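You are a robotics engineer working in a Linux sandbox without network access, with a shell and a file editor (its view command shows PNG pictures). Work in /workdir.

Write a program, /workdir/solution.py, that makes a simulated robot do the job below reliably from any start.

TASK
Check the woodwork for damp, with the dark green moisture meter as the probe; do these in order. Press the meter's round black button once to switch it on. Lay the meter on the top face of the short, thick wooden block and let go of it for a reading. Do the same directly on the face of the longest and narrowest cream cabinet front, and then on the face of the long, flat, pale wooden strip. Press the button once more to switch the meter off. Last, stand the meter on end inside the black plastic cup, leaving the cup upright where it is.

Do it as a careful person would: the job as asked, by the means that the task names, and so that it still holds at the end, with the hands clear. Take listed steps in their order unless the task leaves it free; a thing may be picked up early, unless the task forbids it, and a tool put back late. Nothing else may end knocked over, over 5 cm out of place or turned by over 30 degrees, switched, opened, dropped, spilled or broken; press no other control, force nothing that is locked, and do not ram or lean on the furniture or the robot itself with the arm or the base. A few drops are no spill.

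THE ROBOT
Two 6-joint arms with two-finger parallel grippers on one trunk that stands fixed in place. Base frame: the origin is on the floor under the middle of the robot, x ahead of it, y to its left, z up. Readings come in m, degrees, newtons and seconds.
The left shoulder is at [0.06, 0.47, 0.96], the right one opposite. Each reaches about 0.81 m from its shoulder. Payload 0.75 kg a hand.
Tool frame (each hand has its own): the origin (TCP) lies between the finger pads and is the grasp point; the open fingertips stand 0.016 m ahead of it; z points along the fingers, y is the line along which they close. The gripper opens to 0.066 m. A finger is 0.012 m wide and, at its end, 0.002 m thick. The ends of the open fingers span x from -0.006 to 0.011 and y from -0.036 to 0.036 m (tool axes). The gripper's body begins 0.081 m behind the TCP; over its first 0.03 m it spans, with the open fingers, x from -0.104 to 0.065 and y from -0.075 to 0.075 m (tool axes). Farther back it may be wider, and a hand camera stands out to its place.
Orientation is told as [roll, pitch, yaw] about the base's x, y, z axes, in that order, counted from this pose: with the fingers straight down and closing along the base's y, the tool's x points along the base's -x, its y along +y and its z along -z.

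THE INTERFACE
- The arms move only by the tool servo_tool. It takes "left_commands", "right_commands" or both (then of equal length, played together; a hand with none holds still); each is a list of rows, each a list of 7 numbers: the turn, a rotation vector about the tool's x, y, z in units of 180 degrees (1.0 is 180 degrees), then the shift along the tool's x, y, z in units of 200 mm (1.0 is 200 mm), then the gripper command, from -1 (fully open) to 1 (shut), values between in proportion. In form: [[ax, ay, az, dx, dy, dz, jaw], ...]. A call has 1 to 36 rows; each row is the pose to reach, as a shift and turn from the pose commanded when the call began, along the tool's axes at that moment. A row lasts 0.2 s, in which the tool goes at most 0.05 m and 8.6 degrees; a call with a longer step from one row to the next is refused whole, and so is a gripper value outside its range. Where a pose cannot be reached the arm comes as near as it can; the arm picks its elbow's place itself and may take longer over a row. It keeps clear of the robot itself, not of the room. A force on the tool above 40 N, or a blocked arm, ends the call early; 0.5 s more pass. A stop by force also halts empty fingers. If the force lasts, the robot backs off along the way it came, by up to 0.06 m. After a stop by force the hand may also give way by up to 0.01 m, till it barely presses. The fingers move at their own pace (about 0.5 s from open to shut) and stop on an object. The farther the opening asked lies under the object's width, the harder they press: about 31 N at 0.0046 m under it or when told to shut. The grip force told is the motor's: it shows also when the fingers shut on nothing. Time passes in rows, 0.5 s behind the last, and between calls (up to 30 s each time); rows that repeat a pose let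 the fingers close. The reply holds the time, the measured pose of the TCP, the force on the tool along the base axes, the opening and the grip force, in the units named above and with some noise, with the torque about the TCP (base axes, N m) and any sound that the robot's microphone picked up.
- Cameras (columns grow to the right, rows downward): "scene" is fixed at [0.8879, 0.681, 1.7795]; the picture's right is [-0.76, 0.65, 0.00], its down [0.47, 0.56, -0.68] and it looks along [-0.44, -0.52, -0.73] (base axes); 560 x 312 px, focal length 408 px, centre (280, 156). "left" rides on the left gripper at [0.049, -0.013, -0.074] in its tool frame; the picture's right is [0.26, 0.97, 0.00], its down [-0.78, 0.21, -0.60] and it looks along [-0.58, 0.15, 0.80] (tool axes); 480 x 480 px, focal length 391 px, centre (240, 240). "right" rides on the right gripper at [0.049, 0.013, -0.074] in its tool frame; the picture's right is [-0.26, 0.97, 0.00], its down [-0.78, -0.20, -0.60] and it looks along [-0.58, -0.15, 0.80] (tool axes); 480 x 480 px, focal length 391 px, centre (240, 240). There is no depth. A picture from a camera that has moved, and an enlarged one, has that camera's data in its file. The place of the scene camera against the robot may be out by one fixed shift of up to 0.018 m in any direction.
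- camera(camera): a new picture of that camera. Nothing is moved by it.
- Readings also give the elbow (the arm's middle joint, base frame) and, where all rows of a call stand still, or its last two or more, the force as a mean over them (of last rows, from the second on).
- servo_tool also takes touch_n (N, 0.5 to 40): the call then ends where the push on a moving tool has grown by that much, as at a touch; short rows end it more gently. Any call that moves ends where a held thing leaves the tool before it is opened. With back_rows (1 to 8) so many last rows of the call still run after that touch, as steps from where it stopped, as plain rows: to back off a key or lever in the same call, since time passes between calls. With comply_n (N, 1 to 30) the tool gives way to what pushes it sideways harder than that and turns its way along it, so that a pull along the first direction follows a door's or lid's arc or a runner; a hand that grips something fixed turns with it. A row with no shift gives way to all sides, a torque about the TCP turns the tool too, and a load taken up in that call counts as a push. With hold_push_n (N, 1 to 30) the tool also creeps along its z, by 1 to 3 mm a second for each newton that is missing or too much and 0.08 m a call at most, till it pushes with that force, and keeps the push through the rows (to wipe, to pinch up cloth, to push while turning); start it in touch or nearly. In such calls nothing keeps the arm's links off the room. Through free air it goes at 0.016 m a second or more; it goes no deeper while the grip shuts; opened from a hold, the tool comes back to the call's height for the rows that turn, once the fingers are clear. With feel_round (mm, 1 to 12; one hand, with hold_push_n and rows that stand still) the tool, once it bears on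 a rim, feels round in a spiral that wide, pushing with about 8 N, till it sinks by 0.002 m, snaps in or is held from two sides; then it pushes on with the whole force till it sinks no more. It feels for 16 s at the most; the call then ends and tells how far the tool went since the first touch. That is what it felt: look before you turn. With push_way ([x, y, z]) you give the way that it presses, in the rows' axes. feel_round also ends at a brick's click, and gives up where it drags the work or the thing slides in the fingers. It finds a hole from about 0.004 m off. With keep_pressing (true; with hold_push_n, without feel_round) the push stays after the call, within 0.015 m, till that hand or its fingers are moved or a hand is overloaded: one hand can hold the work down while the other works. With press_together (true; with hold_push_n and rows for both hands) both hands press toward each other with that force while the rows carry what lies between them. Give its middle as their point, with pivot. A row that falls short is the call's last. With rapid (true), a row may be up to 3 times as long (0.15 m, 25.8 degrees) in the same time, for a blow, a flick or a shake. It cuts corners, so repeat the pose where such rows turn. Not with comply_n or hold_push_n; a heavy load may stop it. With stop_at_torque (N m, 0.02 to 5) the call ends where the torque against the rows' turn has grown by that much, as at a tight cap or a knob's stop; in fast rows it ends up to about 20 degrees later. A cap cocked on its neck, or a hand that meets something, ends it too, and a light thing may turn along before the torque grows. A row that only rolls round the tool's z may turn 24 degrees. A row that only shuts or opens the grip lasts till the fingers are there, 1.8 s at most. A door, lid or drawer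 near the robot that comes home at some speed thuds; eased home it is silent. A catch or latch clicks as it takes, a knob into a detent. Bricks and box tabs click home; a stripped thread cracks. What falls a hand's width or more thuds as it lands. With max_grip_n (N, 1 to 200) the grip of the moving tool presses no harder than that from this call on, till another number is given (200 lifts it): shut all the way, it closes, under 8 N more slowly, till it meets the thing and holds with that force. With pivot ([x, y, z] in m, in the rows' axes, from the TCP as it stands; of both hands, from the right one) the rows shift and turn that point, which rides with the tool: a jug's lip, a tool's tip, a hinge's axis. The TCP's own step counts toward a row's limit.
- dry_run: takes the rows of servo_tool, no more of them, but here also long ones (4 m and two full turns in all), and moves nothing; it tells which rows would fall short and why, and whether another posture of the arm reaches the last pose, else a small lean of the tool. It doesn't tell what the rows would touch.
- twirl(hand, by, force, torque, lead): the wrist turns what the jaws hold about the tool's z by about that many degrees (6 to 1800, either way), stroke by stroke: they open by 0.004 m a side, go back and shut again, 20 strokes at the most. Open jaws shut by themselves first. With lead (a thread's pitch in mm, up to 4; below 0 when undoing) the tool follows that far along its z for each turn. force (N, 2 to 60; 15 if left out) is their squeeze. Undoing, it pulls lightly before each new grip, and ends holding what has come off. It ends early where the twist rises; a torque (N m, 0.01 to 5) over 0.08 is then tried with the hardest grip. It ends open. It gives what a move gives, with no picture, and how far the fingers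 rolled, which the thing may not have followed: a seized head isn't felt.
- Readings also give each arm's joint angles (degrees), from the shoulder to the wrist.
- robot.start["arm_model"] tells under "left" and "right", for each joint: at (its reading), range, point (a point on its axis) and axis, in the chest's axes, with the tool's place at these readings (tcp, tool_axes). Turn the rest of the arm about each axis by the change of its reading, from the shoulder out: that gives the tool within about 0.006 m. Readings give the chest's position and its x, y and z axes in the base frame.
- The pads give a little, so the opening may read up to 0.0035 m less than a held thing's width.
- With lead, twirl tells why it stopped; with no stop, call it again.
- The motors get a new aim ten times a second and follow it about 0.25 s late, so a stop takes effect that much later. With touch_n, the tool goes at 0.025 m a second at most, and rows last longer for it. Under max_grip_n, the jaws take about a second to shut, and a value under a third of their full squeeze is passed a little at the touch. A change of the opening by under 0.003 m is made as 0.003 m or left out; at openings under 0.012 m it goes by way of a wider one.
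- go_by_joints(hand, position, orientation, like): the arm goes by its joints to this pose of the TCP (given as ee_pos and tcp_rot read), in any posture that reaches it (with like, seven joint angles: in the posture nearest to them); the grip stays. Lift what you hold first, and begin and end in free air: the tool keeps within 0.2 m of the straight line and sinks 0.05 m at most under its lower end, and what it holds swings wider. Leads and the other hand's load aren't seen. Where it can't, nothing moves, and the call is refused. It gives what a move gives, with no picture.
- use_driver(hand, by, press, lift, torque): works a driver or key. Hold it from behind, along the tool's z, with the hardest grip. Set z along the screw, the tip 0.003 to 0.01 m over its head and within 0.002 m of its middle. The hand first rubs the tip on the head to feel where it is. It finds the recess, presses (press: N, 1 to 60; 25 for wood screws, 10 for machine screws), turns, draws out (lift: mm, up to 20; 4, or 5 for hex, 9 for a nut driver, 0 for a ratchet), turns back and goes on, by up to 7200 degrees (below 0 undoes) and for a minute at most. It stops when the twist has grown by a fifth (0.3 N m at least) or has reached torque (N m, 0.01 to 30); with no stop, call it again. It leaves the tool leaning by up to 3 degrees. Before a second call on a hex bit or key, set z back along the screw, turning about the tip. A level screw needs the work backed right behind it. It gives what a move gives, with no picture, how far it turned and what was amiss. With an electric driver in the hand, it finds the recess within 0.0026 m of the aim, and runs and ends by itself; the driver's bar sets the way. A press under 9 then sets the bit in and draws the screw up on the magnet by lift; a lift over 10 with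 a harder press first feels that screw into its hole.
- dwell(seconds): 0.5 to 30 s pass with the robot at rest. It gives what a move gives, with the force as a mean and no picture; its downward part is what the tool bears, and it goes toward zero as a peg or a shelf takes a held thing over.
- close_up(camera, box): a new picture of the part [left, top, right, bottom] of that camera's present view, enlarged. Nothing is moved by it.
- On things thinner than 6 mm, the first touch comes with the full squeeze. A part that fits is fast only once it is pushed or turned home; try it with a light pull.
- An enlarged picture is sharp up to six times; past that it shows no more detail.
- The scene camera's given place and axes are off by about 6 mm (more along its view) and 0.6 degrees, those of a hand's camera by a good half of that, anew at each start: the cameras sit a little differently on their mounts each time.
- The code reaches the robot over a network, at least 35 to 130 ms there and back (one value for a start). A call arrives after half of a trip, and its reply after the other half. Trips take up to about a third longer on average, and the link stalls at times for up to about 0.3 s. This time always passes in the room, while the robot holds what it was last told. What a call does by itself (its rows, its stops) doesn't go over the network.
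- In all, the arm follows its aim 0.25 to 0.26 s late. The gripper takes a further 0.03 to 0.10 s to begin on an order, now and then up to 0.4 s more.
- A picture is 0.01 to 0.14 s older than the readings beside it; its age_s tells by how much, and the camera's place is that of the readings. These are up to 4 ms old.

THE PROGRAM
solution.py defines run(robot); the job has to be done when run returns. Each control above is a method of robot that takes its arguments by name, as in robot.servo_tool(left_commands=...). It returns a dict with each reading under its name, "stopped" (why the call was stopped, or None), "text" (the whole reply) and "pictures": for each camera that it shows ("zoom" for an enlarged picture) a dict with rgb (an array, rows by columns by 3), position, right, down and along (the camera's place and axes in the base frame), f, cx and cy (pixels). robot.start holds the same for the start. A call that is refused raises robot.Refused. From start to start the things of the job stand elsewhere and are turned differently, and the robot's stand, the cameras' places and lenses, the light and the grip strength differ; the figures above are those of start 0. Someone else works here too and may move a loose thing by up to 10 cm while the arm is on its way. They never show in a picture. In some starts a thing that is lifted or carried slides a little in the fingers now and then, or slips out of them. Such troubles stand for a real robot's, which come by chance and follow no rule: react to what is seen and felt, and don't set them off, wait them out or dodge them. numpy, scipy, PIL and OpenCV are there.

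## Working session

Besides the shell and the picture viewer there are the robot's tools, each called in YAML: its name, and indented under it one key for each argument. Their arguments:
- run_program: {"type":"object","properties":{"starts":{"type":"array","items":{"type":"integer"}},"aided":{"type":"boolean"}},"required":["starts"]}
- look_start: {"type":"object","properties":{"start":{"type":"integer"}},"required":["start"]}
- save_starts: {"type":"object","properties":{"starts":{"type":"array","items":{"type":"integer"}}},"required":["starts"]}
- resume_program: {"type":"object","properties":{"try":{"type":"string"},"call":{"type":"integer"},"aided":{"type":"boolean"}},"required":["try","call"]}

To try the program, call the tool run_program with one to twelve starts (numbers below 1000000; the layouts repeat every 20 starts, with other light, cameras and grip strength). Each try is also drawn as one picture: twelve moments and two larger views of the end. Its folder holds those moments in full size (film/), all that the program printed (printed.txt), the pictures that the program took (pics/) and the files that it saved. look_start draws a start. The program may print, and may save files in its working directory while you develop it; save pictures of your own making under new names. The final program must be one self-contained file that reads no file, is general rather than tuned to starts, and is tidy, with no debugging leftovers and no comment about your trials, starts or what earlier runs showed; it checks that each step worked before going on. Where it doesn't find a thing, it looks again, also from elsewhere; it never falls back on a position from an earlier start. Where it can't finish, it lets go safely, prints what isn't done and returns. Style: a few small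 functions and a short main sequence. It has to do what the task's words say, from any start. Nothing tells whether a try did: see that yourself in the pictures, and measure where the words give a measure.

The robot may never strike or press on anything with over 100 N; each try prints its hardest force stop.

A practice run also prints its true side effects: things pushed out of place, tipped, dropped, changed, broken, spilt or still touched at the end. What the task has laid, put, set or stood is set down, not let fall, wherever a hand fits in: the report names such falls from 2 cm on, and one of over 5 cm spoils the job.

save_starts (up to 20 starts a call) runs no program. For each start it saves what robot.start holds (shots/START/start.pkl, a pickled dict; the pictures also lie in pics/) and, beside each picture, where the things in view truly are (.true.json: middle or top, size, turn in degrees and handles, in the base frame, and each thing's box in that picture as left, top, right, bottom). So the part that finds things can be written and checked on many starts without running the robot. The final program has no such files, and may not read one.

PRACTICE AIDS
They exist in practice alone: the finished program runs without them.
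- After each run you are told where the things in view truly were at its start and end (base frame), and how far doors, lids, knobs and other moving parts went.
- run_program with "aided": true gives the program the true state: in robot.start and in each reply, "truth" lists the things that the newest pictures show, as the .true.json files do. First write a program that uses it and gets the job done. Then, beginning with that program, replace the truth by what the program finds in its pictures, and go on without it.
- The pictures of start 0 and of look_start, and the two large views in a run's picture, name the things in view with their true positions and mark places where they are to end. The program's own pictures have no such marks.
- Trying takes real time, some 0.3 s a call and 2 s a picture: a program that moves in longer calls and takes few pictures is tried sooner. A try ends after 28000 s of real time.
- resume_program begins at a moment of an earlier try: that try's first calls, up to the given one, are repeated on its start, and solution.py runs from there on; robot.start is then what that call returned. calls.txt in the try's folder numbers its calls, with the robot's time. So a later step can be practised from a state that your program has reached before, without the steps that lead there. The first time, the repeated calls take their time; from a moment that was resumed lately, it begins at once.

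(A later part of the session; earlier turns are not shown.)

```bash
cd /workdir; sed -n 330,900p dev/src.py
```

```text
def fingertips(lens, shots):
    """Where the fingertips show: theirs are the only edges that stay put from view to view."""
    still = np.median([np.hypot(*np.gradient(shot.image.mean(axis=2))) for shot in shots], axis=0)
    still = cv2.GaussianBlur(np.minimum(still, 8), (0, 0), 1.5)
    shifts = np.mgrid[-30:31, -30:31].reshape(2, -1).T
    for side in MIRROR:
        corners = lens.project(FINGER_OUTLINE * side)
        outline = np.vstack([np.linspace(corners[i], corners[i] + share * (corners[j] - corners[i]), 20)
                             for i, j, share in ((1, 0, 0.4), (1, 2, 1), (2, 3, 0.4))])
        yield corners[1] + shifts[sample(still, outline + shifts[:, None]).sum(axis=1).argmax()]


def matches(shots):
    """For each two views, the rays (in camera axes) to details that both show."""
    sift, features = cv2.SIFT_create(contrastThreshold=0.01), {}
    for i, shot in enumerate(shots):
        keys, looks = sift.detectAndCompute(shot.grey, cv2.erode(shot.seen, np.ones((21, 21))).astype("u1"))
        if len(keys) > 1:
            rays = np.c_[(cv2.KeyPoint_convert(keys) + 0.25 - shot.centre) / shot.focal, np.ones(len(keys))]
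            features[i] = rays / norm(rays, axis=1, keepdims=True), np.sqrt(looks / looks.sum(axis=1, keepdims=True))
    for (i, (rays, looks)), (j, (other_rays, other_looks)) in itertools.combinations(features.items(), 2):
        best = [a for a, b in cv2.BFMatcher().knnMatch(looks, other_looks, k=2) if a.distance < 0.8 * b.distance]
        yield i, j, rays[[match.queryIdx for match in best]], other_rays[[match.trainIdx for match in best]]


# ---------------------------------------------------------------- an arm with its gripper and camera

class Hand:
    def __init__(self, robot, side):
        self.robot, self.side, self.reply, self.jaw = robot, side, robot.start, -1.0
        self.model = robot.start["arm_model"][side]
        self.chest = np.array(robot.start["chest position"])
        self.shoulder = self.chest + self.model["point"][1]
        self.errors = np.zeros(9)  # of the six joint readings and of the camera's aim, in radians
        self.mount = inv(self.pose()) @ camera_pose(robot.start["pictures"][side])
        self.cast = None
        self.home = frame(self.shoulder + [0.19, 0, 0.19], attitude(0, 0))

    def pose(self, reply=None):
        """The tool's pose as read, corrected for the errors of the joint readings."""
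        reply, read, true = reply or self.reply, frame(self.chest), frame(self.chest)
        for joint, error in zip((0, 1, 3, 4, 5, 6), self.errors):
            point, axis = np.array(self.model["point"][joint]), np.array(self.model["axis"][joint])
            angle = reply[self.side + "_joint angles"][joint] - self.model["at"][joint]
            read, true = read @ hinge(point, axis, angle), true @ hinge(point, axis, angle + np.degrees(error))
        tilt = Rotation.from_euler("xyz", reply[self.side + "_tcp_rot"], degrees=True).as_matrix()
        return true @ inv(read) @ frame(reply[self.side + "_ee_pos"], tilt @ turn(Y, 180))

    def eye(self, reply):
        return self.pose(reply) @ screw(np.r_[TIP, self.errors[6:]]) @ frame(-TIP) @ self.mount

    def photograph(self):
        self.reply = {**self.robot.dwell(seconds=0.5), **self.robot.camera(camera=self.side)}
        return self.reply

    def shot(self, reply=None):
        reply = reply or self.photograph()
        finger = FINGER_HULL - Y * (0.033 - reply[self.side + "_gripper_width"] / 2)
        fingers = [apply(self.pose(reply), finger * side) for side in MIRROR]
        return Shot(reply["pictures"][self.side], self.eye(reply), fingers, self.cast)

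    def calibrate(self, replies):
        """Find the camera's mount from the fingertips, and the joints' errors from views that have to agree."""
        shots, lens = [self.shot(reply) for reply in replies], Shot(replies[0]["pictures"][self.side], self.mount)
        self.cast = np.median([shot.cast for shot in shots], axis=0)
        tips, pairs = list(fingertips(lens, shots)), list(matches(shots))
        shift = settle(lambda change: (lens.project(apply(screw(change), FINGER_OUTLINE[1] * MIRROR)) - tips).ravel() / 10,
                       np.zeros(6), np.repeat([0.1, 0.15], 3), 1)
        self.mount = inv(screw(shift)) @ self.mount
        linked = np.eye(9)  # the wrist's errors turn the tool far more than they shift it
        linked[(0, 1, 2), (3, 4, 4)] = -0.37, 0.1, -0.25

        def misses(values):
            self.errors = linked @ values
            eyes, found = [self.eye(reply) for reply in replies], []
            for i, j, rays, other_rays in pairs:
                base, rays, other_rays = (eyes[i] - eyes[j])[:3, 3], rays @ eyes[i][:3, :3].T, other_rays @ eyes[j][:3, :3].T
                planes = np.cross(base, rays), np.cross(base, other_rays)
                found.append(lens.focal * (planes[0] * other_rays).sum(axis=1) / norm(np.hstack(planes), axis=1))
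            return np.concatenate(found)
        values = np.zeros(9)
        for scale in (12, 6, 3, 1.5):
            values = settle(misses, values, np.repeat([0.002, 0.06, 0.004], 3), scale)
        note("cal", self.side, int((np.abs(misses(values)) < 1).sum()), (linked @ values * 1000).round())
        self.errors = linked @ values

    def posture(self, pose):
        """The wrist's distance from the shoulder, and its three joint angles, at this pose of the tool."""
        wrist = backed(pose, WRIST)[:3, 3] - self.shoulder
        span = norm(wrist)
        bend = np.arccos(min(1, (span**2 + FOREARM**2 - UPPER_ARM**2) / (2 * span * FOREARM)))
        forearm = Rotation.from_euler("yz", [bend - np.arcsin(wrist[2] / span), np.arctan2(wrist[1], wrist[0])])
        m = forearm.as_matrix().T @ pose[:3, :3]
        return span, *np.degrees([np.arctan2(m[1, 2], -m[2, 2]), np.arccos(np.clip(m[0, 2], -1, 1)), np.arctan2(m[0, 1], -m[0, 0])])

    def slack(self, pose):
        """How far a pose lies within the arm's reach; a degree counts as a millimetre."""
        span, roll, pitch, spin = self.posture(pose)
        degrees = min(80 - abs(roll), 124 - pitch, pitch - 30, 172 - abs(spin), -100 * pose[2, 2] - 40)
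        return min(LONGEST_SPAN - span, span - 0.3, degrees / 1000)

    def within_reach(self, pose):
        wrist = backed(pose, WRIST)[:3, 3] - self.shoulder
        room = np.sqrt(max(LONGEST_SPAN**2 - wrist[2]**2, 0.01))
        return frame(-wrist * [1, 1, 0] * max(0, 1 - room / norm(wrist[:2]))) @ pose

    def way(self, start, goal, pace):
        """Poses from start to goal, with the tool spinning the way round that the wrist allows."""
        axis = np.cross(start[:3, 2], goal[:3, 2])
        axis, swing = axis / max(norm(axis), 1e-9), np.degrees(np.arctan2(norm(axis), start[:3, 2] @ goal[:3, 2]))
        twist = Rotation.from_matrix((turn(axis, swing) @ start[:3, :3]).T @ goal[:3, :3]).as_rotvec(degrees=True)[2]
        shift, ways = (goal - start)[:3, 3], []
        for spin in (twist, twist - np.copysign(360, twist)):
            count = int(max(norm(shift) / pace, np.hypot(swing, spin) / min(7, 250 * pace))) + 1
            ways.append([frame(start[:3, 3] + u * shift, turn(axis, u * swing) @ start[:3, :3] @ turn(Z, u * spin))
                         for u in np.linspace(0, 1, count + 1)])
            if np.abs(np.diff([self.posture(pose)[3] for pose in ways[-1]])).max() < 180:
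                break
        return [self.within_reach(pose) for pose in ways[-1][1:]]

    def servo(self, rows, **options):
        self.reply = self.robot.servo_tool(**{self.side + "_commands": [[*row, self.jaw] for row in rows]}, **options)

    def move(self, goal, pace=0.03, **options):
        """One move toward the goal. Only a touch that was asked for may end it early."""
        start, held = self.pose(), self.holds()
        way = self.way(start, goal, pace)
        for part in np.array_split(way, (len(way) + 35) // 36):
            steps = inv(start) @ part
            self.servo(np.c_[Rotation.from_matrix(steps[:, :3, :3]).as_rotvec() / np.pi, steps[:, :3, 3] / 0.2].tolist(), **options)
            start = part[-1]
            if held and not self.holds():
                raise Mishap("the meter slipped from the fingers")
            if self.reply["stopped"] and "touch_n" not in options:
                raise Mishap("the arm was stopped on its way")
            if self.reply["stopped"]:
                break

    def miss(self, goal):
        """How far the tool is off a pose; across the fingers counts most."""
        off = inv(self.pose()) @ self.within_reach(goal)
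        return max(norm(off[:3, 3] * [0.5, 1, 0.5]), Rotation.from_matrix(off[:3, :3]).magnitude() / 12)

    def go(self, goal, tolerance, **options):
        """The soft joints fall short, so move again until the readings are at the goal."""
        for _ in range(5):
            if self.miss(goal) < tolerance:
                return
            self.move(goal, **options)
        if self.miss(goal) > tolerance + 0.004:
            raise Mishap("the hand does not get to its place")

    def grip(self, shut):
        self.jaw = 1.0 if shut else -1.0
        self.servo([[0.0] * 6] * 5)

    def holds(self):
        return self.jaw > 0 and self.reply[self.side + "_gripper_width"] > 0.045

    def vantages(self, thing, distance):
        """The poses within reach from which the camera looks down on the thing."""
        views = (frame(apply(thing.pose, thing.height / 2 * Z), turn(Z, azimuth) @ turn(Y, 180 - tilt) @ turn(Z, roll))
                 for tilt in (8, 18, 28, 36) for azimuth in range(0, 360, 30) for roll in range(0, 360, 30))
        poses = [pose for pose in (backed(view, distance) @ inv(self.mount) for view in views) if self.slack(pose) > 0.005]
        if not poses:
            raise Mishap(f"the {thing.name} is out of reach")
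        return poses

    def variety(self, poses, count):
        """Some of the poses, as unlike each other as can be."""
        traits = np.array([[*(pose @ self.mount)[:3, 2] * 200, *np.multiply(self.posture(pose)[1:], (0.7, 0.5, 0.7))] for pose in poses])
        chosen = [traits[:, 2].argmin()]
        while len(chosen) < count:
            chosen.append(cKDTree(traits[chosen]).query(traits)[0].argmax())
        return sorted((poses[i] for i in chosen), key=lambda pose: self.posture(pose)[3])


# ---------------------------------------------------------------- the bench and what is done on it

STAND_OFF, HOVER = 0.09, 0.025
SLIDES = [frame(0.007 * steps * X) for steps in range(-4, 5)]


def grips(offsets, leans):
    """(cost, tool pose in the meter's frame) for pinching the meter's sides, so far behind its middle."""
    return [(200 * abs(offset) + 0.03 * lean, frame(0, turn(Z, end)) @ frame([-offset, 0, 0.013], attitude(0, lean)) @ frame(-TIP))
            for offset in offsets for lean in leans for end in (0, 180)]


class Bench:
    def __init__(self, robot):
        self.robot, self.left, self.right = robot, Hand(robot, "left"), Hand(robot, "right")
        self.meter, self.block, self.strip, self.cup, self.front = things()
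        self.clutter = np.zeros((0, 3))
        self.held = None  # the meter's pose in the frame of the tool that holds it

    # finding things

    def overview(self):
        picture = self.robot.camera(camera="scene")["pictures"]["scene"]
        return Shot(picture, camera_pose(picture), [apply(hand.pose(), self.outline(hand)) for hand in (self.left, self.right)])

    def outline(self, hand):
        """Points of the gripper and of what it holds, in the tool's frame."""
        return np.vstack([GRIPPER, self.meter.hull(self.held)]) if hand.holds() else GRIPPER

    def spot(self, thing, shot):
        """Roughly place a thing anywhere in the work area, from the scene camera."""
        shot.hide([self.strip.hull()] if thing is self.block else [])
        thing.pose = search([shot], thing, WORK_AREA, WORK_RADIUS, step=0.005)[0]

    def locate(self, hand, thing):
        """Look at a thing from near by; failing that from farther off, and wherever the scene camera sees its like."""
        tried = []
        for attempt in range(4):
            if attempt > 1:
                self.travel(hand, hand.home)
                self.spot(thing, self.overview().hide(tried))
                tried.append(thing.hull())
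            spin = hand.posture(hand.pose())[3]
            poses = hand.vantages(thing, 0.19 + thing.length / 2 + 0.08 * (attempt > 0))
            self.travel(hand, min(poses, key=lambda pose: (pose @ hand.mount)[2, 2] + abs(hand.posture(pose)[3] - spin) / 1000))
            shot = hand.shot().hide([] if thing is self.meter else [self.meter.hull()])
            if recognise([shot], thing, 0.13):
                return shot
        raise Mishap(f"the {thing.name} is not to be found")

    def views(self, hand, thing):
        """Calibrate a hand on views of a thing and its surroundings, and return them."""
        replies = []
        for pose in hand.variety(hand.vantages(thing, 0.38), 7):
            hand.go(pose, 0.03)
            replies.append(hand.photograph())
        hand.calibrate(replies)
        return [hand.shot(reply) for reply in replies]

    def survey(self):
        for hand in (self.left, self.right):
            hand.go(hand.home, 0.03)
        overview, known = self.overview(), (self.meter, self.cup, self.strip, self.block)
        for thing in known:
            self.spot(thing, overview)
        self.front.pose = search_lines(overview, self.front, self.strip.pose[:3, 3] - 0.011 * Z, 0.25)
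        on_strip = self.front.pose[:3, 3] - self.strip.pose[:3, 3]

        shots = self.views(self.left, self.strip)
        if not recognise(shots, self.strip, 0.1):
            self.locate(self.left, self.strip)
        self.front.pose[:3, 3] = self.strip.pose[:3, 3] + on_strip
        self.front.pose, quality = fit(shots, self.front, [self.front.pose @ frame(0.008 * side * Y) for side in (0, -1, 1)], ANY_LEVEL)
        note_pose(self.front, self.front.pose, quality)
        if quality < 0.3:
            raise Mishap("the cabinet front is not to be found")
        self.left.go(self.left.home, 0.03)

        between = Thing("meter", None, [disc(0.01, 0.026)])
        between.pose = frame(0.6 * self.meter.pose[:3, 3] + 0.4 * self.block.pose[:3, 3])
        shots = self.views(self.right, between)
        for thing in (self.meter, self.block, self.cup):
            if not recognise(shots, thing, 0.13):
                self.locate(self.right, thing)
        middle = np.r_[between.pose[:2, 3], self.meter.pose[2, 3]]
        self.clutter = clutter([shot.hide(thing.hull() for thing in known) for shot in shots], middle)
        for thing in known:
            self.clutter = self.clutter[cKDTree(thing.top()[:, :2]).query(self.clutter[:, :2])[0] > 0.015]

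    # choosing poses and ways

    def clearance(self, but=None):
        """A function that tells how near some points come to what stands on the bench."""
        tops = np.vstack([self.clutter] + [thing.top() for thing in (self.block, self.strip, self.cup) if thing is not but])
        filled = np.vstack([tops - depth * Z for depth in np.arange(0, 0.1, 0.008)])
        tree = cKDTree(filled[filled[:, 2] > WORK_AREA[2] - 0.01])
        return lambda points: min(0.03, tree.query(points, distance_upper_bound=0.03)[0].min())

    @staticmethod
    def strain(hand, pose, clearance, load=np.zeros((0, 3))):
        """The cost of working at a pose: it grows near obstacles and is endless out of reach."""
        slack = min(hand.slack(near) for near in (pose, raised(pose, HOVER), backed(pose, STAND_OFF)))
        if slack < 0:
            return np.inf
        room = clearance(np.vstack([load] + [apply(backed(pose, distance), GRIPPER) for distance in (0, 0.025, 0.05)]))
        return max(0, 20 - 1000 * room)**2 / 10 + max(0, 20 - 1000 * slack) / 4

    def plan(self, hand, grips, support, places):
        """The cheapest of the grips together with the cheapest of the places that go with it."""
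        around, beside, best = self.clearance(), self.clearance(but=support), (np.inf, None, None)
        for cost, grip in grips:
            cost += 0 if hand.holds() else self.strain(hand, self.meter.pose @ grip, around)
            for extra, place in places:
                if cost + extra < best[0]:
                    strain = self.strain(hand, place @ grip, beside, apply(place, self.meter.body))
                    strain += 2 * norm((place - self.meter.pose)[:3, 0])
                    best = min(best, (cost + extra + strain, grip, place), key=lambda plan: plan[0])
        if best[1] is None:
            raise Mishap(f"the meter or the {support.name} is out of reach")
        note("plan", hand.side, support.name, round(best[0], 1), "lean", round(np.degrees(np.arccos(-best[1][2, 2]))), "tip", apply(best[1], TIP).round(3), "posture", np.round(hand.posture(best[2] @ best[1]), 2))
        return best[1:]

    def travel(self, hand, goal):
        """Go up, across and down to the goal, no higher than it takes to clear what stands between."""
        start, clearance, body = hand.pose(), self.clearance(), self.outline(hand)
        for height in np.arange(min(start[2, 3], goal[2, 3]), max(start[2, 3], goal[2, 3], 1.1) + 0.01, 0.01):
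            ends = [raised(pose, max(0, height - pose[2, 3])) for pose in (start, goal)]
            swept = np.vstack([apply(pose, body) for pose in hand.way(*ends, 0.02)])
            if clearance(swept) > 0.02 and swept[:, 2].min() > WORK_AREA[2] + 0.02:
                break
        pace = 0.02 if hand.holds() else 0.03
        hand.go(ends[0], 0.005, pace=pace)
        hand.go(ends[1], 0.012, pace=pace)
        hand.go(goal, 0.005 if hand.holds() else 0.012, pace=pace)

    # handling the meter

    def confirm(self, shot):
        """Whether a look from close by shows the meter about where it is thought to lie."""
        expected = self.meter.pose
        return track([shot], self.meter, [expected @ slide for slide in SLIDES], SAME_LEVEL, 0.56) and gap(self.meter.pose, expected) < 0.012

    def approach(self, hand, grip):
        """Stop short of a pose on the meter, and look whether the meter is still there."""
        self.travel(hand, backed(self.meter.pose @ grip, STAND_OFF))
        if not self.confirm(hand.shot()):
            raise Mishap("the meter is not where it was")
        return self.meter.pose @ grip

    def take(self, hand, grip):
        goal = self.approach(hand, grip)
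        hand.go(raised(goal, 0.04), 0.004, pace=0.01)
        hand.go(raised(goal, 0.027), 0.0015, pace=0.01)
        note("pre", ((inv(raised(goal, 0.027)) @ hand.pose())[:3, 3] * 1000).round(1))
        hand.go(raised(goal, 0.002), 0.003, pace=0.005, touch_n=15)
        note("at", ((inv(goal) @ hand.pose())[:3, 3] * 1000).round(1), ((hand.pose() - goal)[2, 3] * 1000).round(1))
        hand.grip(True)
        self.held = inv(hand.pose()) @ self.meter.pose
        self.held[1, 3] = 0
        note("width", hand.reply[hand.side + "_gripper_width"])
        if not hand.holds():
            raise Mishap("the fingers missed the meter")

    def check_hold(self, hand):
        """See how the meter sits in the fingers now."""
        shot, tool = hand.shot(), hand.pose()
        guesses = [tool @ hinge(TIP, Y, tilt) @ self.held @ slide for tilt in (0, -10, 10) for slide in SLIDES]
        pose, quality = fit([shot], self.meter, guesses, PINCHED)
        note("hold", round(quality, 2), ((inv(tool @ self.held) @ pose)[:3, 3] * 1000).round(1), Rotation.from_matrix((inv(tool @ self.held) @ pose)[:3, :3]).as_rotvec(degrees=True).round(1))
        note_pose(self.meter, pose, quality)
        if not hand.holds():
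            raise Mishap("the meter slipped from the fingers")
        if quality > 0.5:
            self.held = inv(tool) @ pose
        return shot

    def set_down(self, hand, place, overshoot=0.012):
        """Lower the meter until it bears, let go and draw back."""
        goal = place @ inv(self.held)
        hand.go(raised(goal, max(hand.pose()[2, 3] - goal[2, 3] - 0.01, 0.012)), 0.002, pace=0.01)
        for _ in range(3):
            hand.move(raised(goal, -overshoot), 0.004, touch_n=10)
            above = hand.pose()[2, 3] - goal[2, 3]
            note("down", ((hand.pose() - goal)[:3, 3] * 1000).round(1), bool(hand.reply["stopped"]), hand.reply[hand.side + "_force"])
            if above < 0.005:
                break
        if abs(above) > 0.011:
            raise Mishap("the meter did not come to rest where it should")
        self.meter.pose = frame((hand.pose() @ self.held - place)[:3, 3] * [1, 1, 0]) @ place
        self.let_go(hand)

    @staticmethod
    def let_go(hand):
        hand.grip(False)
        hand.go(backed(hand.pose(), STAND_OFF), 0.02, pace=0.01)

    def recover(self, hand):
        """After a mishap: put the meter back if it is still held, and get the open hand clear."""
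        try:
            if hand.holds():
                self.travel(hand, raised(self.meter.pose @ inv(self.held), HOVER))
                self.set_down(hand, self.meter.pose)
        except Mishap:
            if hand.holds():
                hand.move(raised(hand.pose(), -0.2), 0.005, touch_n=10)
                hand.grip(False)
        hand.move(raised(hand.pose(), 0.06), 0.01)
        hand.grip(False)

    def carry(self, hand, support, places, grips, hover=HOVER):
        """Bring the meter over one of the places on a support, which may be moved meanwhile; returns that place."""
        self.locate(hand, self.meter)
        if support.colour:
            self.locate(hand, support)
            before = search([self.overview()], support, support.pose[:3, 3], 0.04, 0.3)[0]
        grip, place = self.plan(hand, grips, support, places())
        self.take(hand, grip)
        for _ in range(3):
            self.travel(hand, raised(place @ inv(self.held), hover))
            if not support.colour:
                return place
            shot = self.overview()
            (_, stayed), (now, moved) = (search([shot], support, before[:3, 3], radius, 0.3) for radius in (0.009, 0.12))
            note("watch", support.name, round(stayed, 2), round(moved, 2), ((now - before)[:2, 3] * 1000).round())
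            if moved < max(stayed + 0.12, 0.35):
                return place
            support.pose, before = frame(support.pose[:3, 3] + (now - before)[:3, 3], now[:3, :3]), now
            place = self.plan(hand, [(0, inv(self.held))], support, places())[1]
        raise Mishap(f"the {support.name} does not stay put")

    # the steps

    def lit(self, hand):
        return display_lit(self.locate(hand, self.meter), self.meter)

    def switch(self, hand, on):
        """Press the button, unless the display shows that this is done already."""
        if self.lit(hand) == on:
            return
        around = self.clearance()
        presses = [(0.2 * lean, frame(BUTTON, attitude(heading, lean)) @ frame([-0.007, 0, -0.016]))
                   for lean in (0, 15, 30) for heading in range(0, 360, 30)]
        press = min(presses, key=lambda pair: pair[0] + self.strain(hand, self.meter.pose @ pair[1], around)
                    + abs(hand.posture(self.meter.pose @ pair[1])[3]) / 100)[1]
        goal = self.approach(hand, press)
        hand.grip(True)
        hand.go(raised(goal, 0.025), 0.004, pace=0.01)
        hand.go(raised(goal, 0.012), 0.002, pace=0.005)
        for _ in range(3):
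            hand.move(raised(goal, -0.012), 0.002, touch_n=10)
            note("press", ((hand.pose() - goal)[:3, 3] * 1000).round(1), hand.reply.get("heard"), hand.reply[hand.side + "_force"])
            if "click" in str(hand.reply.get("heard")):
                break
        hand.go(raised(goal, 0.04), 0.008, pace=0.01)
        hand.grip(False)
        if self.lit(hand) != on:
            raise Mishap("the display did not change")

    def lay(self, hand, support, places):
        """Lay the meter on a support, leave it for a reading and see that it lies there."""
        place = self.carry(hand, support, places, grips((0, -0.012, 0.012, -0.024, 0.024), (0, 10, 20, 28, 36, 45)))
        self.check_hold(hand)
        self.set_down(hand, place)
        self.robot.dwell(seconds=2)
        if not self.confirm(hand.shot()):
            self.locate(hand, self.meter)
        miss = (self.meter.pose - place)[:3, 3]
        note("laid", (miss * 1000).round(1))
        if norm(miss[:2]) > 0.02 or abs(miss[2]) > 0.01:
            raise Mishap(f"the meter does not lie well on the {support.name}")

    def cup_shows(self, shot, meter_pose):
        """Whether the cup's rim shows round the meter about where it is thought to be."""
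        guesses = [frame(shift) @ self.cup.pose for shift in box((-0.008, -0.008, 0), (0.008, 0.008, 0), 0.008)]
        return track([shot.hide([self.meter.hull(meter_pose)])], self.cup, guesses, SAME_LEVEL, 0.6)

    def stow(self, hand):
        """Stand the meter in the cup and see that both stand."""
        depth = self.cup.height + HOVER
        self.carry(hand, self.cup, self.in_cup, grips((0.038,), (35, 40, 45)), depth)
        shot, now = self.check_hold(hand), hand.pose() @ self.held
        if not self.cup_shows(shot, now):
            raise Mishap("the cup does not show under the meter")
        place = min((pose for _, pose in self.in_cup()), key=lambda pose: norm((pose - now)[:3, :3]))
        hand.go(raised(place @ inv(self.held), depth - 0.01), 0.002, pace=0.01)
        hand.go(raised(place @ inv(self.held), 0.06), 0.003, pace=0.005, touch_n=10)
        self.set_down(hand, place, 0.002)
        shot = hand.shot()
        track([shot], self.meter, [self.meter.pose], TILTED, 0.3)
        note("cup", self.cup_shows(shot, self.meter.pose))

    # where the meter may go, as (cost, pose)

    def shared(self, pose):
        """A cost that is least where both hands reach."""
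        return 100 * max(norm(pose[:3, 3] - hand.shoulder) for hand in (self.left, self.right)), pose

    def on_block(self):
        return [(130 * abs(x) + 4 * abs(np.sin(np.radians(yaw))), self.block.pose @ frame([x, 0, self.block.height], turn(Z, yaw)))
                for x in (0, -0.015, 0.015) for yaw in range(0, 360, 15)]

    def on_frame(self):
        return [self.shared(self.front.pose @ frame([x, y, self.front.height], turn(Z, yaw)))
                for x in np.arange(-0.3, 0.31, 0.02) for y in (-0.0875, 0.0875) for yaw in (0, 180)]

    def on_panel(self):
        return [(30 * abs(x), self.front.pose @ frame([x, 0, 0.011], turn(Z, yaw)))
                for x in np.arange(-0.24, 0.25, 0.02) for yaw in (0, 180)]

    def on_strip(self):
        return [self.shared(self.strip.pose @ frame([x, 0, self.strip.height], turn(Z, yaw)))
                for x in np.arange(-0.075, 0.08, 0.015) for yaw in (0, 180)]

    def in_cup(self):
        middle = self.cup.pose[:3, 3] + (self.meter.length / 2 + 0.004) * Z
        return [(0, frame(middle, turn(Z, yaw) @ turn(Y, pitch)) @ frame(-self.meter.height / 2 * Z))
                for yaw in range(0, 360, 10) for pitch in (-90, 90)]


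def persist(bench, hand, step, *arguments):
    """Try a step until it has worked; tells the last mishap if it never does."""
    for _ in range(5):
        try:
            return step(*arguments)
        except (Mishap, bench.robot.Refused) as mishap:
            trouble = str(mishap)
            note("MISHAP", trouble)
            bench.recover(hand)
    return trouble


def run(robot):
    bench = Bench(robot)
    left, right = bench.left, bench.right
    steps = [("finding the things", right, bench.survey),
             ("switching the meter on", right, bench.switch, right, True),
             ("the reading on the block", right, bench.lay, right, bench.block, bench.on_block),
             ("the reading on the cabinet front", right, bench.lay, right, bench.front, bench.on_frame),
             ("the reading on its panel", left, bench.lay, left, bench.front, bench.on_panel),
             ("the reading on the strip", left, bench.lay, left, bench.strip, bench.on_strip),
             ("switching the meter off", right, bench.switch, right, False),
             ("standing the meter in the cup", right, bench.stow, right)]
    for number, (name, hand, *step) in enumerate(steps):
        note("==", name)
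        trouble = persist(bench, hand, *step)
        if trouble or number + 1 == len(steps) or steps[number + 1][1] is not hand:
            bench.travel(hand, hand.home)
        if trouble:
            print(f"Stopped: {trouble}. Not done: {', '.join(left_over[0] for left_over in steps[number:])}.")
            return
```

```bash
cd /workdir; cat dev/tail.py dev/build.py dev/ed.py dev/rl.py dev/data.py
```

```text
# ---- development only
import pickle as _pk, time as _tm
np.set_printoptions(linewidth=200, suppress=True)
_S = {"truth": {}, "log": [], "notes": [], "t": 0}
_NAMES = {"meter": "moisture meter", "block": "glued corner block", "strip": "maple stile", "cup": "black plastic cup", "cabinet front": "narrow cabinet front"}
def note(*a):
    line = f"[{len(_S['log'])} {_S['t']:.0f}s] " + " ".join(str(x) for x in a)
    _S["notes"].append(line)
    if a[0] in ("MISHAP",): print(line[:160])
def note_pose(thing, pose, q):
    t = _S["truth"].get(_NAMES[thing.name]); mid = apply(pose, thing.height / 2 * Z)
    yaw = np.degrees(np.arctan2(pose[1, 0], pose[0, 0]))
    s = f"{thing.name} q {q:.2f} at {mid.round(3)} yaw {yaw:.0f}"
    if t: s += f" err {((mid - t['centre']) * 1000).round(1)} {(yaw - t['yaw'] + 45) % 90 - 45:.1f} tilt {t.get('tilt')}"
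    note("   ", s)
class _Rec:
    def __init__(s, r): s.r, s.start, s.Refused = r, r.start, r.Refused
    def __getattr__(s, name):
        def f(**k):
            out = getattr(s.r, name)(**k)
            if out.get("truth"): _S["truth"] = {t["name"]: t for t in out["truth"]}
            _S["t"] = out.get("t", _S["t"])
            keep = dict(out); keep["pictures"] = {c: {**p, "rgb": cv2.imencode(".png", p["rgb"])[1]} for c, p in (out.get("pictures") or {}).items()}
            _S["log"].append((name, k, keep))
            if out.get("stopped") and "as much as was asked" not in out["stopped"]: note("STOP", out["stopped"][:100])
            if out.get("heard"): note("heard", out["heard"])
            return out
        return f
_run, _Bench = run, Bench
class Bench(_Bench):
    def __init__(s, r): super().__init__(r); _S["bench"] = s
def run(robot):
    t0 = _tm.process_time()
    try: _run(_Rec(robot))
    finally:
        b = _S.get("bench"); note("cpu", round(_tm.process_time() - t0))
        open("notes.txt", "w").write("\n".join(_S["notes"]) + "\n")
        _pk.dump((robot.start, _S["log"], {h.side: (h.errors, h.mount, h.cast) for h in (b.left, b.right)}, b.clutter), open("log.pkl", "wb"))
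import sys,re
s=open('dev/src.py').read()
if 'final' in sys.argv:
    s=''.join(l for l in s.splitlines(True) if not re.match(r'\s*note(_pose)?\(',l))
    open('solution.py','w').write(s)
else:
    s+=open('dev/tail.py').read()
    open('solution.py','w').write(s); open('dev/cur2.py','w').write(s)
def rep(*pairs, path='dev/src.py'):
    s=open(path).read()
    for a,b in zip(pairs[::2],pairs[1::2]):
        assert s.count(a)==1,(s.count(a),a)
        s=s.replace(a,b)
    open(path,'w').write(s)
def block(start,end,new,path='dev/src.py'):
    s=open(path).read(); assert s.count(start)==1,(s.count(start),start)
    i=s.index(start); j=s.index(end,i+1) if end else len(s)
    open(path,'w').write(s[:i]+new+s[j:])
import sys,time,pickle,glob; sys.path.insert(0,'dev')
import cur2
from cur2 import *
from mont import mont
NAMES=cur2._NAMES
class Fake:
    def __init__(s,start): s.start=start
class Run:
    def __init__(s,name):
        s.start,s.log,cal,clut=pickle.load(open(f'runs/{name}/log.pkl','rb')); s.b=Bench(Fake(s.start)); s.b.clutter=clut
        s.h={'left':s.b.left,'right':s.b.right}
        for k,h in s.h.items(): h.errors,h.mount,h.cast=(*cal[k],None)[:3]
    def reply(s,n):
        "call number n (1-based) merged with the last readings"
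        r=dict(s.log[n-1][2]); r['pictures']={c:{**p,'rgb':cv2.imdecode(p['rgb'],1)} for c,p in r['pictures'].items()}
        k=n-1
        while 'left_ee_pos' not in s.log[k][2]: k-=1
        return {**s.log[k][2],**r}
    def side(s,n): return list(s.log[n-1][2]['pictures'])[0]
    def shot(s,n):
        r=s.reply(n); c=s.side(n)
        if c=='scene':
            p=r['pictures'][c]; return Shot(p,camera_pose(p),[apply(h.pose(r),GRIPPER) for h in s.h.values()])
        return s.h[c].shot(r)
    def truth(s,n):
        T={}
        for k in range(n):
            T.update({t['name']:t for t in s.log[k][2].get('truth') or []})
        return T
    def tpose(s,n,t):
        T=s.truth(n); x=T[NAMES[t.name]]; p=frame([*x['centre'][:2],x['foot_top_z'][0]],turn(Z,x['yaw']+(90 if t.name=='meter' else 0)))
        if t.name=='meter' and 'moisture meter button' in T and (np.array(T['moisture meter button']['centre'])-x['centre'])@p[:3,0]<0: p=p@frame(0,turn(Z,180))
        return p
    def pics(s): return [n+1 for n,l in enumerate(s.log) if l[0]=='camera']
    def calls(s,a,b,side):
        for n in range(a,b+1):
            name,k,r=s.log[n-1]
            if side+'_ee_pos' not in r: print(n,name); continue
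            rows=k.get(side+'_commands'); p=s.h[side].pose(r)
            print(n,name,len(rows) if rows else '',(np.array(rows[-1][3:6])*200).round(1) if rows else '',{a:b for a,b in k.items() if 'commands' not in a},'tip',(apply(p,TIP)*1000).round(1),'F',r[side+'_force'],r[side+'_gripper_width'],(r['stopped'] or '')[:70],r.get('heard') or '')
def draw(shot,ts=(),gain=1):
    im=cv2.cvtColor(np.clip(shot.image*gain,0,255).astype('u1'),cv2.COLOR_RGB2BGR); im[shot.seen==0]//=2
    for k,(t,p) in enumerate(ts):
        P,U,N,_=edges(shot,t,p,2)
        for u in shot.project(apply(p,P)): cv2.circle(im,tuple(np.round((u-.5)*8).astype(int)),7,[(0,0,255),(0,255,255),(255,255,0)][k%3],-1,cv2.LINE_AA,3)
    return im
import pickle,json,glob,numpy as np
def truth(s):
    T={}
    for c in ('scene','right','left'):
        for t in json.load(open(f'shots/{s%20}/pics/000_{c}.true.json'))['things']: T.setdefault(t['name'],t)
    return T
class Fake:
    def __init__(s,start): s.start=start
def load(s,run='008'):
    st,L=pickle.load(open(f'runs/{run}_start{s}/log.pkl','rb')); return Fake(st),L
STARTS=[21,22,23,25,28,32,35,39]
```

```bash
cd /workdir; ls runs runs/011_start0; cat runs/011_start23/notes.txt | cut -c1-200 | tail -70
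```

```text
runs:
002_start0
003_start0
003_start20
003_start6
003_start9
004_start16
005_start0
006_start0
007_start0
008_start21
008_start22
008_start23
008_start25
008_start28
008_start32
008_start35
008_start39
009_start0
009_start21
010_start0
010_start21
011_start0
011_start21
011_start23
011_start35

runs/011_start0:
calls.txt
film
film.png
log.pkl
notes.txt
pics
printed.txt
solution.py
[197 352s] rec meter [0.6]
[197 352s]     meter q 0.67 at [ 0.468 -0.014  0.888] yaw -93 err [ 8.3 -1.2  6.2] -0.8 tilt 0
[197 352s] display 0.18
[200 358s]     meter q 0.64 at [ 0.468 -0.018  0.888] yaw -92 err [ 7.6 -5.4  5.9] 0.5 tilt 0
[205 367s] heard click
[205 367s] press [-0.3 -0.3 -7.8] click [-8.9, -8.9, -3.1]
[210 376s] rec meter [0.57]
[210 376s]     meter q 0.72 at [ 0.469 -0.014  0.888] yaw -92 err [ 8.7 -0.2  5.9] -0.5 tilt 0
[210 376s] display 0.96
[210 376s] == standing the meter in the cup
[213 379s] rec meter [0.57]
[213 379s]     meter q 0.70 at [ 0.469 -0.016  0.888] yaw -92 err [ 8.7 -2.2  5.8] 0.0 tilt 0
[216 383s] rec cup [0.7]
[216 383s]     cup q 0.98 at [ 0.613 -0.178  0.887] yaw 19 err [8.5 0.1 0. ] 19.0 tilt 0
[217 383s] plan right cup 23.5 lean 35 tip [ 0.038 -0.     0.013] posture [  0.56 -56.88  69.79 -89.21]
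[220 391s]     meter q 0.73 at [ 0.468 -0.027  0.888] yaw -92 err [  8.3 -12.9   5.8] -0.1 tilt 0
[223 394s] pre [-0.6 -0.2  0.1]
[224 396s] at [-1.5  0.1 -1.8] 2.3
[225 398s] width 0.0543
[230 408s] watch cup 0.5 0.5 [ 0. -4.]
[232 409s] hold 0.9 [-12.8  -0.1  -4.7] [-0.4 -0.4 -0.3]
[232 409s]     meter q 0.90 at [ 0.618 -0.178  1.013] yaw -161 err [ 9.7 -1.3  1.8] -40.6 tilt 90
[232 409s]     cup q 0.98 at [ 0.616 -0.18   0.887] yaw 20 err [10.8 -1.7  0.1] 19.7 tilt 0
[237 416s] MISHAP the hand does not get to its place
[245 430s] down [ 1.1  2.2 -4.5] True [-4.2, -2.7, -1.6]
[252 444s] rec meter [0.6]
[252 444s]     meter q 0.72 at [ 0.47  -0.028  0.888] yaw -92 err [ 7.6 -3.5  5.9] -0.0 tilt 0
[255 447s] rec cup [0.72]
[255 447s]     cup q 0.97 at [ 0.614 -0.179  0.887] yaw -169 err [ 9.2 -0.9  0.3] 10.8 tilt 0
[256 447s] plan right cup 19.2 lean 35 tip [ 0.038 -0.     0.013] posture [  0.56 -56.88  69.69 -89.28]
[259 453s]     meter q 0.63 at [ 0.469 -0.037  0.888] yaw -90 err [  6.6 -13.1   5.8] 1.9 tilt 0
[263 457s] pre [-0.6 -1.1  0.4]
[264 459s] at [ 0.6  1.7 -1.2] 0.7
[265 461s] width 0.0547
[270 470s] watch cup 0.48 0.48 [0. 0.]
[272 471s] hold 0.86 [-12.7   2.8  -4.7] [-0.4 -0.2 -1.8]
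[272 471s]     meter q 0.86 at [ 0.618 -0.178  1.01 ] yaw -136 err [ 9.8 -0.2  1.5] -15.8 tilt 90
[272 471s]     cup q 0.98 at [ 0.616 -0.179  0.887] yaw -170 err [11.  -1.4  0.4] 10.2 tilt 0
[278 479s] MISHAP the hand does not get to its place
[284 491s] down [ 3.8  3.  -3.9] False [1.6, 1.8, 7.7]
[291 504s] rec meter [0.62]
[291 504s]     meter q 0.75 at [ 0.475 -0.036  0.888] yaw -92 err [10.5 -3.1  5.8] 0.1 tilt 0
[294 508s] rec cup [0.73]
[294 508s]     cup q 0.98 at [ 0.614 -0.179  0.888] yaw -177 err [ 9.2 -0.8  0.5] 2.5 tilt 0
[295 508s] plan right cup 12.8 lean 40 tip [ 0.038 -0.     0.013] posture [  0.57 -50.65  70.8  -94.4 ]
[298 513s]     meter q 0.49 at [ 0.472 -0.044  0.888] yaw -89 err [  6.6 -11.1   6. ] 3.1 tilt 0
[298 513s] MISHAP the meter is not where it was
[303 522s] rec meter [0.6]
[303 522s]     meter q 0.74 at [ 0.476 -0.036  0.888] yaw -92 err [10.6 -3.2  5.9] 0.2 tilt 0
[306 525s] rec cup [0.73]
[306 525s]     cup q 0.92 at [ 0.614 -0.179  0.888] yaw 27 err [ 9.3 -1.   0.5] 26.6 tilt 0
[307 525s] plan right cup 12.6 lean 40 tip [ 0.038 -0.     0.013] posture [ 0.53 52.19 52.45 99.45]
[310 531s]     meter q 0.63 at [ 0.473 -0.047  0.888] yaw -91 err [  7.8 -14.5   5.8] 0.9 tilt 0
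[314 536s] pre [1.5 0.2 2. ]
[315 537s] at [-3.7 -0.8 -6.3] 7.2
[316 539s] width 0.0543
[322 552s] watch cup 0.45 0.45 [0. 4.]
[324 554s] hold 0.93 [-14.4  -0.4  -5. ] [-0.2 -0.  -0.4]
[324 554s]     meter q 0.93 at [ 0.616 -0.176  1.012] yaw -3 err [8.3 0.1 0.6] 17.0 tilt 90
[324 554s]     cup q 0.94 at [ 0.613 -0.178  0.888] yaw 25 err [ 7.9 -0.3  0.7] 25.1 tilt 0
[334 564s] MISHAP the hand does not get to its place
[341 581s] down [ 1.6  0.3 -5. ] True [-2.0, -1.4, 0.8]
[348 593s] rec meter [0.62]
[348 593s]     meter q 0.72 at [ 0.476 -0.05   0.888] yaw -92 err [ 9.3 -2.6  5.9] 0.3 tilt 0
[351 597s] rec cup [0.72]
[351 597s]     cup q 0.98 at [ 0.614 -0.179  0.888] yaw -169 err [ 9.  -0.7  0.7] 11.4 tilt 0
[352 597s] plan right cup 17.7 lean 45 tip [ 0.038 -0.     0.013] posture [  0.54  44.07  55.02 107.06]
[355 603s]     meter q 0.48 at [ 0.473 -0.059  0.888] yaw -90 err [  6.  -11.5   5.6] 2.3 tilt 0
[355 603s] MISHAP the meter is not where it was
[358 610s] cpu 72
```

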